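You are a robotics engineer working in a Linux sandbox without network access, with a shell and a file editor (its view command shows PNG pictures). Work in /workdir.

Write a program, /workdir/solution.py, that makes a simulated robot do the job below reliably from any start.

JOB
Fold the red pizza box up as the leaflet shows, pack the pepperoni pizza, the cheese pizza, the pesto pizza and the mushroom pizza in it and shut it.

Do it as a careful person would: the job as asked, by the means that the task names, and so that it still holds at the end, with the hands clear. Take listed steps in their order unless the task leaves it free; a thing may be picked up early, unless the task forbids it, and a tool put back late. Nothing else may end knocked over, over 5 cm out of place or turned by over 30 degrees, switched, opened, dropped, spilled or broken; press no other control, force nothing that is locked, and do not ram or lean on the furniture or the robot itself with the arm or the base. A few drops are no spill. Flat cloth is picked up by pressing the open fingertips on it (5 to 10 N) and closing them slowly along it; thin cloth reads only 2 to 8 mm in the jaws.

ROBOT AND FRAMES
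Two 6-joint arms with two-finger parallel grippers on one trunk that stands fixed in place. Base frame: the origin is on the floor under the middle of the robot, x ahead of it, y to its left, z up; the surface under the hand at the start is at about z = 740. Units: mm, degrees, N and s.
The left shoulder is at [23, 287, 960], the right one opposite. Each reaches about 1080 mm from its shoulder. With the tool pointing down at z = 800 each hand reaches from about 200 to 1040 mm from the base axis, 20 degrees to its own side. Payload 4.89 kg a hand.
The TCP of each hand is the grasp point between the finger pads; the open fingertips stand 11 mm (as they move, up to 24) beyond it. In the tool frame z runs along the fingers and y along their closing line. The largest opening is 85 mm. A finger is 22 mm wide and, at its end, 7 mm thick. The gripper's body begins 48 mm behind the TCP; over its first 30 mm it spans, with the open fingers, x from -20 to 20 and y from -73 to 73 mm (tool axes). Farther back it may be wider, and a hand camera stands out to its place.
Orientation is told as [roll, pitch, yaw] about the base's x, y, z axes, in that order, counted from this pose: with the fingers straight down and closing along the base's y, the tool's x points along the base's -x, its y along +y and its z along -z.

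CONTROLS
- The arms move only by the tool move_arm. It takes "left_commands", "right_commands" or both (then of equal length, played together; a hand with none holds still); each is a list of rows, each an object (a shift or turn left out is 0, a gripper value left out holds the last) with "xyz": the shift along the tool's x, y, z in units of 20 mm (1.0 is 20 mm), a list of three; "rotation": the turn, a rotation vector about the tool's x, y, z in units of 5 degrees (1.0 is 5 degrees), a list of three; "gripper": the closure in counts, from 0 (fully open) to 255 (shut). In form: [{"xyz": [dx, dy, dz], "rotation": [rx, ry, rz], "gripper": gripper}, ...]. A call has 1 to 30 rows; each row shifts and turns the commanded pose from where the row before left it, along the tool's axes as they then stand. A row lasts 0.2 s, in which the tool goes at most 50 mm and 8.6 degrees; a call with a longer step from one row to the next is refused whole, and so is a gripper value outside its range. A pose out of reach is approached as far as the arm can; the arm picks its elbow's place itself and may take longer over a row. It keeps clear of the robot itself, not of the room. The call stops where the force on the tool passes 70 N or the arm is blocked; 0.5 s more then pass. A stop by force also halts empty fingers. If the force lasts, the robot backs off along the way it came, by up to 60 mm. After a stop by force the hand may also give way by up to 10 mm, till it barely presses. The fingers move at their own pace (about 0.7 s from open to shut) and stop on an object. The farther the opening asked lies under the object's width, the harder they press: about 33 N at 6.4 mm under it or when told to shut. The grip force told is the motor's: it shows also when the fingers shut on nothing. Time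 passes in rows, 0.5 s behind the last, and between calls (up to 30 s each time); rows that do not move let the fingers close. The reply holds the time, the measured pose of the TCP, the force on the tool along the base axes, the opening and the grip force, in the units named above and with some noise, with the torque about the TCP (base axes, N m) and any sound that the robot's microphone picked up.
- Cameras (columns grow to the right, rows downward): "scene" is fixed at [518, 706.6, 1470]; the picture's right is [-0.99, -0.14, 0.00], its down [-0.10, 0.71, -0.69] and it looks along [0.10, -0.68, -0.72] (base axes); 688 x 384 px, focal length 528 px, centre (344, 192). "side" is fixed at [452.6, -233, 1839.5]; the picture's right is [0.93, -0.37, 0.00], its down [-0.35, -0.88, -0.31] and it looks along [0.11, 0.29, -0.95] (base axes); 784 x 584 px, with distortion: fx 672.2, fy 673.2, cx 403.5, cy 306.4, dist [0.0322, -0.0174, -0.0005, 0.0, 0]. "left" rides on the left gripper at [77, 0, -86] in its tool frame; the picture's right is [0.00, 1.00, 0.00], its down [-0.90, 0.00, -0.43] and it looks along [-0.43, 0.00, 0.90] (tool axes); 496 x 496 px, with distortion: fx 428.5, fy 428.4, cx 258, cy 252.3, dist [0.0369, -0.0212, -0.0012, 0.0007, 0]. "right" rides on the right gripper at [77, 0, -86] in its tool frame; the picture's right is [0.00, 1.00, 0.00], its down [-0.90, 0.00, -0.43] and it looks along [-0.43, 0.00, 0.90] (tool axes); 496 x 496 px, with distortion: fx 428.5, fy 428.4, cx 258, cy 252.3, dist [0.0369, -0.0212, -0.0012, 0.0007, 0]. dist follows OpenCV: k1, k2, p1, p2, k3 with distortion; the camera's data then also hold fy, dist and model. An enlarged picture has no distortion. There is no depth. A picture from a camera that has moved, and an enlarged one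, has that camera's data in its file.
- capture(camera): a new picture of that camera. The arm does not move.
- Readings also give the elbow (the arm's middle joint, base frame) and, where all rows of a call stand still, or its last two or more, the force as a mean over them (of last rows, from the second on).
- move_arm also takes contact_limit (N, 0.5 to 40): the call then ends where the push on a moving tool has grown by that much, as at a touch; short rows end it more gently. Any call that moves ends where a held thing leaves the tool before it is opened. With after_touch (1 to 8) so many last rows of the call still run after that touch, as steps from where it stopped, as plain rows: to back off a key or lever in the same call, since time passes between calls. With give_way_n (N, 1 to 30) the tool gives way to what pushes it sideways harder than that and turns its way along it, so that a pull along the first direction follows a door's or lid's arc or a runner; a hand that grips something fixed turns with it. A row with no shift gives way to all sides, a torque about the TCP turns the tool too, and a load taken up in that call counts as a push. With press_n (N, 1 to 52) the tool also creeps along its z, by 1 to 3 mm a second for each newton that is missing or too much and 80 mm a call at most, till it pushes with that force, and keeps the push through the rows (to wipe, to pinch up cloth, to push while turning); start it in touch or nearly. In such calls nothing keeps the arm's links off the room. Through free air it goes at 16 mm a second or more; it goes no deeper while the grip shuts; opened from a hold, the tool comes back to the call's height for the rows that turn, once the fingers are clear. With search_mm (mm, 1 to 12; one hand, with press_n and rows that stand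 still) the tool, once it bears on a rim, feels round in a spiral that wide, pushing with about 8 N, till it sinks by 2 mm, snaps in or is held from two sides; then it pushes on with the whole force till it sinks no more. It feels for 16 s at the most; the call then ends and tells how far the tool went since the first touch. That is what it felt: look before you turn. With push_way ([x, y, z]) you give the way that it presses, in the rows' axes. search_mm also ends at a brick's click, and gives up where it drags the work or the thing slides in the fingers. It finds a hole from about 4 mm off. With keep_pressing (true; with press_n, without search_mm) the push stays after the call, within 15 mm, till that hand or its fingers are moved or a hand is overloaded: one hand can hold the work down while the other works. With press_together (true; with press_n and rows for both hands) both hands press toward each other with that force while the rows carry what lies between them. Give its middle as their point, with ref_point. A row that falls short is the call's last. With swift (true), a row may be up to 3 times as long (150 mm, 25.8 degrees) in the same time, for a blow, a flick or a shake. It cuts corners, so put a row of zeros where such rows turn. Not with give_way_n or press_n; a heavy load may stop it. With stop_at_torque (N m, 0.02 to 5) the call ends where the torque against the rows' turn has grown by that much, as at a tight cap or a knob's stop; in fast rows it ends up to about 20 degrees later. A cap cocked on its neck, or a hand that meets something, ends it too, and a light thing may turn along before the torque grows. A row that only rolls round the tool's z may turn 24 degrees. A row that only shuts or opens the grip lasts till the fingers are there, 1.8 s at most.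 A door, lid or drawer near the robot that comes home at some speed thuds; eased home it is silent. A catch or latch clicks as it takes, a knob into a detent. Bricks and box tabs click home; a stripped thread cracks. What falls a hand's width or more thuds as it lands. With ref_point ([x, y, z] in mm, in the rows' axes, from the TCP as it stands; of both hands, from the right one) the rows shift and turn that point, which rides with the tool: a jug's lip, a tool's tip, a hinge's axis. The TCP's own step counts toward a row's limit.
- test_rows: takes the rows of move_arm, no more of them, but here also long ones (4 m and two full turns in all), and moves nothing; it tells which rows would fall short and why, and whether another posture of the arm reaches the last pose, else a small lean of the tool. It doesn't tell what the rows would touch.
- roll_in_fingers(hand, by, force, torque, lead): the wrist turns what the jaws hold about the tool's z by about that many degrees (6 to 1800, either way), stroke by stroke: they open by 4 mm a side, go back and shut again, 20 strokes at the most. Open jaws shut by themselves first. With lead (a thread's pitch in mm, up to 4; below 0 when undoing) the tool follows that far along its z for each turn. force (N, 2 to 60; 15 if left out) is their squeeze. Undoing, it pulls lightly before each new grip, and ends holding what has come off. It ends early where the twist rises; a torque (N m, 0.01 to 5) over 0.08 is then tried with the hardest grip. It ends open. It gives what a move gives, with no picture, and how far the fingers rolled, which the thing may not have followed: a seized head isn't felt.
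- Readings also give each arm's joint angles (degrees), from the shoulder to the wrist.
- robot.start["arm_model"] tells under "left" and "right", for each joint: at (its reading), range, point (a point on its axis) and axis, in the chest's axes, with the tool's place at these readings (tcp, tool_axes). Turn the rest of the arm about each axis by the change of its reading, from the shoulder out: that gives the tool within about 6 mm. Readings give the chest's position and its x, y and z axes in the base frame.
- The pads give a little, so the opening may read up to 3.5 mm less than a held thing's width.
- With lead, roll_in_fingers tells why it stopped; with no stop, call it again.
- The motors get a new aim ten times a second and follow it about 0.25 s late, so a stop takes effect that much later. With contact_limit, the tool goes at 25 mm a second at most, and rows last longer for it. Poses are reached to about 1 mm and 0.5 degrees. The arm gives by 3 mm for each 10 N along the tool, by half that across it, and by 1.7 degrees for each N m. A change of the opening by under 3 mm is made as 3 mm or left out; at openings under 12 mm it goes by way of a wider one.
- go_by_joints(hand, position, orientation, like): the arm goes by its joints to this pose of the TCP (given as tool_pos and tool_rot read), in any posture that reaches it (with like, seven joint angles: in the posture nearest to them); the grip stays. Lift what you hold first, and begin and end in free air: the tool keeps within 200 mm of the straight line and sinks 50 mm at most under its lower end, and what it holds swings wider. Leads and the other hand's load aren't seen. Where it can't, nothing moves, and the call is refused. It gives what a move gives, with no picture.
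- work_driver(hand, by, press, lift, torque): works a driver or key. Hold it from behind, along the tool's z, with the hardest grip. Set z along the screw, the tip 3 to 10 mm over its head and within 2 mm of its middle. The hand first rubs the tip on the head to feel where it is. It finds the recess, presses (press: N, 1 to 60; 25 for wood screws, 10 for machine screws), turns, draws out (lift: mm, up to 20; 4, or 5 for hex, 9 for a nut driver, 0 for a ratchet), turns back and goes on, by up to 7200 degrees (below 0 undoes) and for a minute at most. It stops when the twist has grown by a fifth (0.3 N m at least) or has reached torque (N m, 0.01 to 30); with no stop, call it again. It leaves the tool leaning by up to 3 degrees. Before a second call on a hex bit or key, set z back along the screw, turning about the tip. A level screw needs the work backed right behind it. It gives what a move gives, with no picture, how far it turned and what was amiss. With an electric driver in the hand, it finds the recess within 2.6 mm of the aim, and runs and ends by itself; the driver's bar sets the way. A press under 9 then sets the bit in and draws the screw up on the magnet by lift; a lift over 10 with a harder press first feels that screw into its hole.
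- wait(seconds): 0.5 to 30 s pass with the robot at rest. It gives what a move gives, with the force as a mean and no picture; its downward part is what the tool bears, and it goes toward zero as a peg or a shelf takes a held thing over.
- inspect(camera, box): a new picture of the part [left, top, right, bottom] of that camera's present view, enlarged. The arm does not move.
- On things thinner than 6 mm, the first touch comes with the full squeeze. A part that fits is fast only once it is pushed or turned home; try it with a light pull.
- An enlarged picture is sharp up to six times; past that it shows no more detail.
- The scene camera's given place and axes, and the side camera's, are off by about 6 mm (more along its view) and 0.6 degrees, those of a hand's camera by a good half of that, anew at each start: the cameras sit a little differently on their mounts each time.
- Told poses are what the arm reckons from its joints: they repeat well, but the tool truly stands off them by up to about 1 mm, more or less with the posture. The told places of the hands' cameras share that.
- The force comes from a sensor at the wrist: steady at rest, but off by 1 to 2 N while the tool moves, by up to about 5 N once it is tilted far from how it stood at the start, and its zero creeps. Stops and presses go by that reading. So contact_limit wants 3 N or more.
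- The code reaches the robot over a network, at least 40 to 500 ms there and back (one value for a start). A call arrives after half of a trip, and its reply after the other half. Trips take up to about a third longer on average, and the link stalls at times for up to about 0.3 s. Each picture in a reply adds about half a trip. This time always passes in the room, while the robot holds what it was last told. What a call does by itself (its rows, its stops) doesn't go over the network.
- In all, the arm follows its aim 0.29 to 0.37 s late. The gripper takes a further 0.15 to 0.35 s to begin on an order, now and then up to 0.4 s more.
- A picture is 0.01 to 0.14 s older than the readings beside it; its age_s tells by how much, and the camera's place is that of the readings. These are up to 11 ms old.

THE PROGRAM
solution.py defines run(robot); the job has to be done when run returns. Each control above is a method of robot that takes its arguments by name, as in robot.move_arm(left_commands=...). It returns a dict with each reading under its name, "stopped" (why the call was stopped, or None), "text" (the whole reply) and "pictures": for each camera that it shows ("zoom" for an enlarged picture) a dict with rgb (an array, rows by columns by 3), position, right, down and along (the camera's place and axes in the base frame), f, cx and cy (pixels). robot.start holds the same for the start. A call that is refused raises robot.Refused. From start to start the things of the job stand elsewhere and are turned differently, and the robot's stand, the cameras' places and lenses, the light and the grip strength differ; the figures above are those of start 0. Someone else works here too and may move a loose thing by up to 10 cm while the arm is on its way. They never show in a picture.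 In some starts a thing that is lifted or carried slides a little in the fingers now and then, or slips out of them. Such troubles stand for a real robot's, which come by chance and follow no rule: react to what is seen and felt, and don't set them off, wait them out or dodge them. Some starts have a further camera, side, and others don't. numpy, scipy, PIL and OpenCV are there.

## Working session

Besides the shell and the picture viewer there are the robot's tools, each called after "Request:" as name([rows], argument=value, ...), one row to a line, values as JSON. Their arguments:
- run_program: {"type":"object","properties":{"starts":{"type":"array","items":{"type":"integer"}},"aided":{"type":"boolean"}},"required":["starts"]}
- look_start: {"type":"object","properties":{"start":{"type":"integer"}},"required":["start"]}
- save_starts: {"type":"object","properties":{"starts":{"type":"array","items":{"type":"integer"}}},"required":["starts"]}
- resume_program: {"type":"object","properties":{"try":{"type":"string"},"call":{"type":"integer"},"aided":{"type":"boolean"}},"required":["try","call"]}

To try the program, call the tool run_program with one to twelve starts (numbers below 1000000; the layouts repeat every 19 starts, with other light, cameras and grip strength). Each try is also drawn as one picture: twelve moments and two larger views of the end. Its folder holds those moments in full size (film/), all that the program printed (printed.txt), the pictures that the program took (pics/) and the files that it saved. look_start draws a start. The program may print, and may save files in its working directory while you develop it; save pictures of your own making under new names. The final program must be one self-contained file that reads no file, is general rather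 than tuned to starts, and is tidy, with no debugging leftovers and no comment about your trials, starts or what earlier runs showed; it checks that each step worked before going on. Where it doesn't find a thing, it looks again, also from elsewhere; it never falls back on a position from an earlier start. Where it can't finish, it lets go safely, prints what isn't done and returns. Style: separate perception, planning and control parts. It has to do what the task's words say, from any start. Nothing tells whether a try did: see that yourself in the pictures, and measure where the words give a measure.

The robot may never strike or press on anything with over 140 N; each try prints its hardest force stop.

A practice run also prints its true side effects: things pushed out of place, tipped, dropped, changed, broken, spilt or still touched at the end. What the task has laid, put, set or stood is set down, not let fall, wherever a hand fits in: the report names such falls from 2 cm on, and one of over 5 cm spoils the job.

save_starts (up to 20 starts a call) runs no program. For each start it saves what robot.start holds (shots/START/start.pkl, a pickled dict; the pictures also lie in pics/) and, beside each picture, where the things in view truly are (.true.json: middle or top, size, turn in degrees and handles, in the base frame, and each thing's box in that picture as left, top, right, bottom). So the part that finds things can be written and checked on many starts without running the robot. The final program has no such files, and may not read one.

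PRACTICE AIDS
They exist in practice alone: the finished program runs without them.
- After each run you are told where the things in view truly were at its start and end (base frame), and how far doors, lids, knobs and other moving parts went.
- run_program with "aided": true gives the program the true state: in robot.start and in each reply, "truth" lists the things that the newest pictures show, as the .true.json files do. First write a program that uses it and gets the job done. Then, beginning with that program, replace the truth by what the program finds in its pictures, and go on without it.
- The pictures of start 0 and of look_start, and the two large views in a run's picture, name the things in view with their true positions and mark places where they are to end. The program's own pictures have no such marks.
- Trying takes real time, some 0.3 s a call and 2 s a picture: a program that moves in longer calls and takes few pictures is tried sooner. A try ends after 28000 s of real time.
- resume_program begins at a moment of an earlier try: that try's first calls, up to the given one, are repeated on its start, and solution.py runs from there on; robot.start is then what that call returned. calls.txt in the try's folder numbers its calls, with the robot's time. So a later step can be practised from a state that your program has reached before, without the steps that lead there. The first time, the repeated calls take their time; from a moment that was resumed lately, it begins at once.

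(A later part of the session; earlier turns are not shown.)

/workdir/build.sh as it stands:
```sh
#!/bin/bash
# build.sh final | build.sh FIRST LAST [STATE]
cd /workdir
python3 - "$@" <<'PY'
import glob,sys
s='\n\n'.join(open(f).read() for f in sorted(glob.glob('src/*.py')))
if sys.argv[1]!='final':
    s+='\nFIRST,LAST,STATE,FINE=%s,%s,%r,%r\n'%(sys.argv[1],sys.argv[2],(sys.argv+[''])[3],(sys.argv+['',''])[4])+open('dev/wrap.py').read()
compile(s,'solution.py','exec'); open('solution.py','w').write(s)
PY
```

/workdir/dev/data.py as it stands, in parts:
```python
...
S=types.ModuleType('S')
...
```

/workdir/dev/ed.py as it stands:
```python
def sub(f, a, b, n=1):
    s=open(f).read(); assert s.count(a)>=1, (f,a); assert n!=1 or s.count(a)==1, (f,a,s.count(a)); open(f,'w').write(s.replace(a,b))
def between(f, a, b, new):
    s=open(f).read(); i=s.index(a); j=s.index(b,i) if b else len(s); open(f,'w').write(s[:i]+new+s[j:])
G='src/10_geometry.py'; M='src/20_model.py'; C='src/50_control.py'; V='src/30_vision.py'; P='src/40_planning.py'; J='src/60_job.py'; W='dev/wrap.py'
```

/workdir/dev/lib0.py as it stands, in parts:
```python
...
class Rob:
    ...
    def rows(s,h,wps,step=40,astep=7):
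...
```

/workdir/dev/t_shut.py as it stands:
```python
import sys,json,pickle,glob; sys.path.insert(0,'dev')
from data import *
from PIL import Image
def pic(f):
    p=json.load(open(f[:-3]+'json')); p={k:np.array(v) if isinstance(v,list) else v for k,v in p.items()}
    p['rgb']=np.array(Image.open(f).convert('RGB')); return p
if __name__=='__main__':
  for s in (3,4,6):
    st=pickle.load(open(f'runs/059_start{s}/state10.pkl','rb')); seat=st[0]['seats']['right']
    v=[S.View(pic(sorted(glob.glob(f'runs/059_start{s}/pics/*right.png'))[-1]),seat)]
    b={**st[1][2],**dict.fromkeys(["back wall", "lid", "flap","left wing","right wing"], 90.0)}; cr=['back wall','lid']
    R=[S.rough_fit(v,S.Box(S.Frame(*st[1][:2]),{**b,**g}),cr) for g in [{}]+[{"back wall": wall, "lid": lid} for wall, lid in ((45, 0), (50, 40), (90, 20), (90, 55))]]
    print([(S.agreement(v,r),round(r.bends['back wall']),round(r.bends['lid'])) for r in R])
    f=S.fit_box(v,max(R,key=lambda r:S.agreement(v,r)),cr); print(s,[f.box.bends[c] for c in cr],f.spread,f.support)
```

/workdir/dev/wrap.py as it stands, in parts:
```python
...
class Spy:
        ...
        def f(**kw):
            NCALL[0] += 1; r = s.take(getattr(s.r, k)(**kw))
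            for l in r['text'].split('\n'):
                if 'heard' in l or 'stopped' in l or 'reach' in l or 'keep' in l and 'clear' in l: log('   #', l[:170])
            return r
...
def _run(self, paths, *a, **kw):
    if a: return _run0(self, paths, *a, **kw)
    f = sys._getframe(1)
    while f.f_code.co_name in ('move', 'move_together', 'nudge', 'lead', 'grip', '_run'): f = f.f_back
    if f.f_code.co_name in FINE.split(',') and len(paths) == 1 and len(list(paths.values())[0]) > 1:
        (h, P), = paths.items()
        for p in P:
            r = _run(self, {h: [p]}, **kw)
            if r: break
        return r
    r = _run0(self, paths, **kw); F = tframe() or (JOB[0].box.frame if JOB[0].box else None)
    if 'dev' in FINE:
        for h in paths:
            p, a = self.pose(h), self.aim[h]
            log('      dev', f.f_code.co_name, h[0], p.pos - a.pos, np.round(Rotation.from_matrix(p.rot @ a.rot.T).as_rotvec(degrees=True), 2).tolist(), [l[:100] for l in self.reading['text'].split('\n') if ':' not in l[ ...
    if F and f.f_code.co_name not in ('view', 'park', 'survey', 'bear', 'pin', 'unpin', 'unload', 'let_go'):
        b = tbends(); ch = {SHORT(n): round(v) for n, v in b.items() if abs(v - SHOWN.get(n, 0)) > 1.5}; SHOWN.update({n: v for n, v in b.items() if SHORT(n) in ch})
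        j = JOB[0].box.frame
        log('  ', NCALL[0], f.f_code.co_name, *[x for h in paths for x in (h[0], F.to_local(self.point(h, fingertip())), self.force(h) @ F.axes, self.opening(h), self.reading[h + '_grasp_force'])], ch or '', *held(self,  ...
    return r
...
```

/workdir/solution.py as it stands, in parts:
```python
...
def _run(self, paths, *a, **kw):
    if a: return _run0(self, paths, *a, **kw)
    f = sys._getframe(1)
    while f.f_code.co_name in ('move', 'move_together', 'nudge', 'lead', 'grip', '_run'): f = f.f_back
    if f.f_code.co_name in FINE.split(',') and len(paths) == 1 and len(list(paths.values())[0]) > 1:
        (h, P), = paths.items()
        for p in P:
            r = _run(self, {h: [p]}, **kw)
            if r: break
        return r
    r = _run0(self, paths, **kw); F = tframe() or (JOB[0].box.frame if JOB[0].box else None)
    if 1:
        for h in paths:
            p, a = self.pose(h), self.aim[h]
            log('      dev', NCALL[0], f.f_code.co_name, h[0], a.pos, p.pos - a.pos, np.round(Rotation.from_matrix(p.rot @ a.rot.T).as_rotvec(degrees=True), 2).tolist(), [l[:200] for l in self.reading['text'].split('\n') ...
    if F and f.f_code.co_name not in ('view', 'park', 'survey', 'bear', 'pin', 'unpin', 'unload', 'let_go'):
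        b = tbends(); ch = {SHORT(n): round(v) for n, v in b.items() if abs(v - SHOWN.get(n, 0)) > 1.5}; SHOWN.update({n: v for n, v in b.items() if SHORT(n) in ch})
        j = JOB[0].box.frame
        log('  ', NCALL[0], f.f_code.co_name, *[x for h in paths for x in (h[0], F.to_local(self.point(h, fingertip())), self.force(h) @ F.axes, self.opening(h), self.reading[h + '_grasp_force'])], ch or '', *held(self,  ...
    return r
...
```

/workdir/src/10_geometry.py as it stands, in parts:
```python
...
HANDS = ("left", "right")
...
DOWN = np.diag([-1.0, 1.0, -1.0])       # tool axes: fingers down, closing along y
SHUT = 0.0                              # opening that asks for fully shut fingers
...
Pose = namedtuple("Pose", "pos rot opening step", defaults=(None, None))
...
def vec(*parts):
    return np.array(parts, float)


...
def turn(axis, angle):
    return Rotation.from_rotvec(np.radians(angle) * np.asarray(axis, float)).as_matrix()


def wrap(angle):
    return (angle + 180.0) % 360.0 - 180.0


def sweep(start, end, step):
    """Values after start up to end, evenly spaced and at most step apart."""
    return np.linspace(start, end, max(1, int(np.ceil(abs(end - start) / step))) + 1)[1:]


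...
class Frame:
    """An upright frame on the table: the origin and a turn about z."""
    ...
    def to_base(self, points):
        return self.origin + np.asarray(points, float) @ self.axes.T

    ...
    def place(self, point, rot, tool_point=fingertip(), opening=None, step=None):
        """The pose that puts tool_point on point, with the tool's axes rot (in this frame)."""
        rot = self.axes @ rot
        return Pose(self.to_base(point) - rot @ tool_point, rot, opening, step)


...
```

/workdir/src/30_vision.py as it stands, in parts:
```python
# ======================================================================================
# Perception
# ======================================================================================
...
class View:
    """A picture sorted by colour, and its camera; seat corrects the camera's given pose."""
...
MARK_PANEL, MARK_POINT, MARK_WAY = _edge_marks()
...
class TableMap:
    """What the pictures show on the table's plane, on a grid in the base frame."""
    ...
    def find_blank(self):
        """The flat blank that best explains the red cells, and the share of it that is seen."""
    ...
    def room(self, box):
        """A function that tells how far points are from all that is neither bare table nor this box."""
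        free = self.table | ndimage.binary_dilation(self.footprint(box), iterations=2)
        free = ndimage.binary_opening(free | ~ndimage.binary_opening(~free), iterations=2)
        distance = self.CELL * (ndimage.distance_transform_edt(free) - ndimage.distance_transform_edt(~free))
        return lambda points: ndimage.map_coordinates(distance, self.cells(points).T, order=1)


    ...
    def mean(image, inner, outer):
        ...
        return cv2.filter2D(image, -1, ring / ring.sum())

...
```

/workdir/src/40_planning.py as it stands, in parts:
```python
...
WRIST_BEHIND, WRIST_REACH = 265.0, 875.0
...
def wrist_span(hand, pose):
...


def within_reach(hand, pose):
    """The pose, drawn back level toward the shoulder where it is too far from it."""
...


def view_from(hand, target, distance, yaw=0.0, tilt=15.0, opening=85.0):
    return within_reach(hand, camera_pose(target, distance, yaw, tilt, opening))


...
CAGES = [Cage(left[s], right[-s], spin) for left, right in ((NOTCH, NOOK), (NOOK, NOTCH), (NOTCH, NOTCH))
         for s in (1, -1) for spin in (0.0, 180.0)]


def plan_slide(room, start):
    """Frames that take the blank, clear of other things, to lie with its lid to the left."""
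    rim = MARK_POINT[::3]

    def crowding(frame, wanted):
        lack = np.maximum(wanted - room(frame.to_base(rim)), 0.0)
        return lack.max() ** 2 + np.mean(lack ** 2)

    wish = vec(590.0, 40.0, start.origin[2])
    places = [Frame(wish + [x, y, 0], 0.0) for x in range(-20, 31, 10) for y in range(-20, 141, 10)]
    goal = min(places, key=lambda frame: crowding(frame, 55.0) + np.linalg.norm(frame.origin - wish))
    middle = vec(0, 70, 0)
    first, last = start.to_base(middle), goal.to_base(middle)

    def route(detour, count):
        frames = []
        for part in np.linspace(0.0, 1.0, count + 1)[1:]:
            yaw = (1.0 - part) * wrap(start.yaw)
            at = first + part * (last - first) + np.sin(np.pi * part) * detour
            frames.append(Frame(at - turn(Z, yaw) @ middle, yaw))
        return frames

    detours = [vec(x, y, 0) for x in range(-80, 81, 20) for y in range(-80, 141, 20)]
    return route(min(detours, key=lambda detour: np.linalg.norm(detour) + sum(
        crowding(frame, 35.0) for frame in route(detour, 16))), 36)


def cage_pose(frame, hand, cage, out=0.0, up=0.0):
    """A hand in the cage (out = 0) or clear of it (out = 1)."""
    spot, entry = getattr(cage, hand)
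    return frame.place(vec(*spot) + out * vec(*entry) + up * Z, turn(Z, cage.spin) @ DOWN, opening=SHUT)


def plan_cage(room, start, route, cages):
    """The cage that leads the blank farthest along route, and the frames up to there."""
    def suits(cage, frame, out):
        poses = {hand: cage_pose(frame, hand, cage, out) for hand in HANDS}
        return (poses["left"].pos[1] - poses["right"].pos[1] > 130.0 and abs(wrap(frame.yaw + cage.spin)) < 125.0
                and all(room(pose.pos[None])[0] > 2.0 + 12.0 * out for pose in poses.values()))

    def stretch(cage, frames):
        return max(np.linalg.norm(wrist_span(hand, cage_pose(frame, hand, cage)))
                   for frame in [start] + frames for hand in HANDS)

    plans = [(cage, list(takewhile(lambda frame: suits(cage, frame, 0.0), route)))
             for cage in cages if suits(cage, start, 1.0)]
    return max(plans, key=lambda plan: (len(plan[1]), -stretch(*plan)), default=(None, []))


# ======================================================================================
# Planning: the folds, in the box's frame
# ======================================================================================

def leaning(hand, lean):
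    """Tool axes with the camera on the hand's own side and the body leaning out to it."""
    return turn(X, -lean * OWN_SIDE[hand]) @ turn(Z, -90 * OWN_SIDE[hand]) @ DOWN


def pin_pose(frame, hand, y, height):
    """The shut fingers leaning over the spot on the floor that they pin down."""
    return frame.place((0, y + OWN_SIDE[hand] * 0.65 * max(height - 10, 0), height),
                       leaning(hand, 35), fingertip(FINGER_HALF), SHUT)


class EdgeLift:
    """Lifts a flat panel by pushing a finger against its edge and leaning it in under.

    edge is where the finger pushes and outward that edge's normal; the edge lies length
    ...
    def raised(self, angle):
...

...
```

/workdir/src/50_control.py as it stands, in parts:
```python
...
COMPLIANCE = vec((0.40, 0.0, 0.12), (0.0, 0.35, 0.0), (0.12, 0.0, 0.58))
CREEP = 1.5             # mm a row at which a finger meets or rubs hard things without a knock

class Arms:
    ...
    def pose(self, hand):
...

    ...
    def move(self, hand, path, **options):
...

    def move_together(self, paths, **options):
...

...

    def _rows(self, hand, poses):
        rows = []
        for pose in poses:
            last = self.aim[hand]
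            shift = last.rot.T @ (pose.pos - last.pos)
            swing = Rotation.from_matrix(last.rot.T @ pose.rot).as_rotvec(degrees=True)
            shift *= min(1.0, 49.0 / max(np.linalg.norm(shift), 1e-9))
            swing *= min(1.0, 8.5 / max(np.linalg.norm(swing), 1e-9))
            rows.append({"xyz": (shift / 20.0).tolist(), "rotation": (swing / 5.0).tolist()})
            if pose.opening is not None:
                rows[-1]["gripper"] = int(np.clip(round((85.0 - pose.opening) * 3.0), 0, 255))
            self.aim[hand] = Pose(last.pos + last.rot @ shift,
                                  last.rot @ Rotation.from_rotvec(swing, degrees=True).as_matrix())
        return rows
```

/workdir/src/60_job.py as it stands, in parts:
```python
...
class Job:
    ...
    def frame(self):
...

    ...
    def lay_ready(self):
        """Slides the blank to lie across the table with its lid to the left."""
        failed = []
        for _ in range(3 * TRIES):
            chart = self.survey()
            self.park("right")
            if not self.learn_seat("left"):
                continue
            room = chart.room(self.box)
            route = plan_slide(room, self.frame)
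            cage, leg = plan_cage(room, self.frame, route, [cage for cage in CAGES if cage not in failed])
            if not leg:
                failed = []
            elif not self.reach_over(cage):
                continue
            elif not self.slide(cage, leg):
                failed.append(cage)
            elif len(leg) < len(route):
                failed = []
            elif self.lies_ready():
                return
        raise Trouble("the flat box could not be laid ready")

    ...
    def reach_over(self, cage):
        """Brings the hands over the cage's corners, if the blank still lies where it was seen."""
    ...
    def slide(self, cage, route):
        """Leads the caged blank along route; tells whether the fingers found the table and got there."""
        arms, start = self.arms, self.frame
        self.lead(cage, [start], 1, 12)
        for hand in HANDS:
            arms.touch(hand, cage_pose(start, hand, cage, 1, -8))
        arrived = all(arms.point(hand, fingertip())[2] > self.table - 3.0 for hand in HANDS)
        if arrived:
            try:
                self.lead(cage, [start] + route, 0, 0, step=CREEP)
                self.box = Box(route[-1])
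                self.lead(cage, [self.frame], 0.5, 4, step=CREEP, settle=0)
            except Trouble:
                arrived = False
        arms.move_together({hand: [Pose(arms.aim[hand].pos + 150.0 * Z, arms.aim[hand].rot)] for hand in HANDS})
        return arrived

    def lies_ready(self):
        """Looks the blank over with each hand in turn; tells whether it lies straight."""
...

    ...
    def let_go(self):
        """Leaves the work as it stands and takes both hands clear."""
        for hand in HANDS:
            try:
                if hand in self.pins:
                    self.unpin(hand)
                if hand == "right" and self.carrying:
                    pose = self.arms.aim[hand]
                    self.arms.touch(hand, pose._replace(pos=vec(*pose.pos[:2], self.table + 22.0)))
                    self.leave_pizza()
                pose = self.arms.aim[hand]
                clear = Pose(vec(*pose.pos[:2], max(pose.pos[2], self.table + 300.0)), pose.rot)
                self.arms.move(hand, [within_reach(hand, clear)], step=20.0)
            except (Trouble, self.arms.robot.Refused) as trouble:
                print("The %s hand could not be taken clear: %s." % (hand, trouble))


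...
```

```bash
cd /workdir && PYTHONPATH=dev python3 - <<'E'
from ed import *
between(C,"            shift *= min(1.0, 49.0","            if pose.opening is not None:",'''            xyz = np.round(shift * min(1.0, 49.0 / max(np.linalg.norm(shift), 1e-9)) / ROW_SHIFT, 2)
            rotation = np.round(swing * min(1.0, 8.5 / max(np.linalg.norm(swing), 1e-9)) / ROW_TURN, 2)
            rows.append({"xyz": xyz.tolist(), "rotation": rotation.tolist()})
''')
sub(C,'''            self.aim[hand] = Pose(last.pos + last.rot @ shift,
                                  last.rot @ Rotation.from_rotvec(swing, degrees=True).as_matrix())''','''            self.aim[hand] = Pose(last.pos + last.rot @ xyz * ROW_SHIFT,
                                  last.rot @ Rotation.from_rotvec(rotation * ROW_TURN, degrees=True).as_matrix())''')
sub(C,"CREEP = 1.5 ","ROW_SHIFT, ROW_TURN = 20.0, 5.0         # the units of a row\nCREEP = 1.5 ")
sub(C,"    def _rows(self, hand, poses):\n",'    def _rows(self, hand, poses):\n        """Rounded rows; each makes up for the rounding of the one before."""\n')
between(P,"def plan_slide(room, start):","# ======================================================================================\n# Planning: the folds",'''def cage_pose(frame, hand, cage, out=0.0, up=0.0):
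    """A hand in the cage (out = 0) or clear of it (out = 1)."""
    spot, entry = getattr(cage, hand)
    return frame.place(vec(*spot) + out * vec(*entry) + up * Z, turn(Z, cage.spin) @ DOWN, opening=SHUT)


def stretch(cage, frame):
    return max(np.linalg.norm(wrist_span(hand, cage_pose(frame, hand, cage))) for hand in HANDS)


def cage_suits(room, cage, frame, out=0.0):
    """Whether the hands are side by side, within reach and over bare table."""
    left, right = (cage_pose(frame, hand, cage, out).pos for hand in HANDS)
    return (left[1] - right[1] > 130.0 and abs(wrap(frame.yaw + cage.spin)) < 125.0
            and stretch(cage, frame) < WRIST_REACH + 15.0 and room(vec(left, right)).min() > 2.0 + 12.0 * out)


def crowding(room, frame, wanted):
    lack = np.maximum(wanted - room(frame.to_base(MARK_POINT[::3])), 0.0)
    return lack.max() ** 2 + np.mean(lack ** 2)


def slide_route(start, goal, detour):
    middle = vec(0, 70, 0)
    first, last = start.to_base(middle), goal.to_base(middle)
    frames = []
    for part in sweep(0.0, 1.0, 1.0 / 20):
        yaw = (1.0 - part) * wrap(start.yaw)
        at = first + part * (last - first) + np.sin(np.pi * part) * detour
        frames.append(Frame(at - turn(Z, yaw) @ middle, yaw))
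    return frames


def plan_slide(room, start, cages):
    """Takes the blank, clear of other things, as far toward lying with its lid to the left as one cage can."""
    wish = vec(590.0, 40.0, start.origin[2])
    places = [Frame(wish + [x, y, 0], 0.0) for x in range(-20, 31, 10) for y in range(-20, 141, 10)]
    goal = min(places, key=lambda frame: crowding(room, frame, 55.0) + np.linalg.norm(frame.origin - wish))
    cages = [cage for cage in cages if cage_suits(room, cage, start, 1.0)]
    best = (np.inf, None)
    for detour in [vec(x, y, 0) for x in range(-80, 81, 20) for y in range(-80, 141, 20)]:
        route = slide_route(start, goal, detour)
        bother = np.linalg.norm(detour) + sum(crowding(room, frame, 35.0) for frame in route)
        for cage in cages if bother < best[0] else []:
            leg = list(takewhile(lambda frame: cage_suits(room, cage, frame), route))
            cost = bother + 200.0 * (len(route) - len(leg)) + 0.1 * max(stretch(cage, f) for f in [start] + leg)
            if leg and cost < best[0]:
                best = (cost, Slide(cage, leg, len(leg) == len(route)))
    return best[1]


''')
sub(P,"         for s in (1, -1) for spin in (0.0, 180.0)]\n","         for s in (1, -1) for spin in (0.0, 180.0)]\nSlide = namedtuple(\"Slide\", \"cage route whole\")\n")
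between(J,"            room = chart.room(self.box)\n","            elif self.lies_ready():",'''            plan = plan_slide(chart.room(self.box), self.frame, [cage for cage in CAGES if cage not in failed])
            if plan is None:
                failed = []
            elif not self.reach_over(plan.cage):
                continue
            elif not self.slide(plan.cage, plan.route):
                failed.append(plan.cage)
            elif not plan.whole:
                failed = []
''')
sub(J,"arms.move_together({hand: [Pose(arms.aim[hand].pos + 150.0 * Z, arms.aim[hand].rot)] for hand in HANDS})","arms.move_together({hand: [raised(hand, arms.aim[hand], self.table + 170.0)] for hand in HANDS})")
sub(P,"def view_from(",'''def raised(hand, pose, height):
    """The pose taken straight up to at least this height."""
    return within_reach(hand, Pose(vec(*pose.pos[:2], max(pose.pos[2], height)), pose.rot))


def view_from(''')
sub(J,'''                pose = self.arms.aim[hand]
                clear = Pose(vec(*pose.pos[:2], max(pose.pos[2], self.table + 300.0)), pose.rot)
                self.arms.move(hand, [within_reach(hand, clear)], step=20.0)
''','''                self.arms.move(hand, [raised(hand, self.arms.aim[hand], self.table + 300.0)], step=20.0)
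''')
sub(W,"if ':' not in l[:32] and 'as was asked' not in l and l.strip()])","if ':' not in l[:32] and 'as was asked' not in l and 'allow' not in l and l.strip()] or '')")
E
cat > dev/t_chart.py <<'E'
import sys; sys.path.insert(0,'dev')
from t_shut import *
import cv2,time
for d in sys.argv[1:]:
    fs=[f for f in sorted(glob.glob('runs/%s/pics/*.png'%d)) if '000_' not in f][:4]
    ch=S.TableMap([S.View(pic(f),np.zeros(6)) for f in fs],740.); box,seen=ch.find_blank(); room=ch.room(box); st=box.frame
    for k in range(3):
        t=time.time(); p=S.plan_slide(room,st,S.CAGES); c=p.cage
        print(d,st.origin,st.yaw,round(seen,2),c.left.spot[:2],c.right.spot[:2],c.spin,len(p.route),p.route[-1].origin,round(max(S.stretch(c,f) for f in p.route)),round(min(room(f.to_base(S.MARK_POINT)).min() for f in p.route[3:])),round(time.time()-t,1))
        if p.whole: break
        st=p.route[-1]
E
python3 dev/t_chart.py 064_start9 061_start10; grep -n "raised" src/*.py | grep -v "lift\|slope" | head; ./build.sh 0 10 '' dev
```

```text
064_start9 [436. 140. 740.] -93.0 0.96 (-106.0, 138.8) (106.0, 138.8) 0.0 11 [564.72 120.22 740.  ] 889 36 0.3
064_start9 [564.72 120.22 740.  ] -41.849999999999994 0.96 (-106.0, 138.8) (91.0, -142.6) 0.0 20 [590.  60. 740.] 710 57 0.2
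061_start10 [588.  56. 740.] 0.0 0.98 (106.0, 138.8) (-91.0, -142.6) 0.0 20 [570.  90. 740.] 659 43 0.2
src/40_planning.py:29:def raised(hand, pose, height):
src/40_planning.py:139:    def raised(self, angle):
src/40_planning.py:145:        """The finger drawn straight out from the raised edge."""
src/40_planning.py:146:        pose = self.raised(angle)
src/40_planning.py:194:    """Stands the raised front wall up, then rolls its top and its inner half over the ears.
src/60_job.py:157:        arms.move_together({hand: [raised(hand, arms.aim[hand], self.table + 170.0)] for hand in HANDS})
src/60_job.py:340:                def astride(out, height, roll, opening, up=128.0, raised=0.0):
src/60_job.py:344:                    return astride(-WING_STRADDLE, -SKIN, roll, opening, raised=5.0)
src/60_job.py:587:                self.arms.move(hand, [raised(hand, self.arms.aim[hand], self.table + 300.0)], step=20.0)
```

```bash
cd /workdir && sed -i 's/def raised(hand, pose, height)/def lifted(hand, pose, height)/' src/40_planning.py && sed -i 's/\[raised(hand, /[lifted(hand, /' src/60_job.py && ./build.sh 0 10 '' dev
```

```text
(no output)
```

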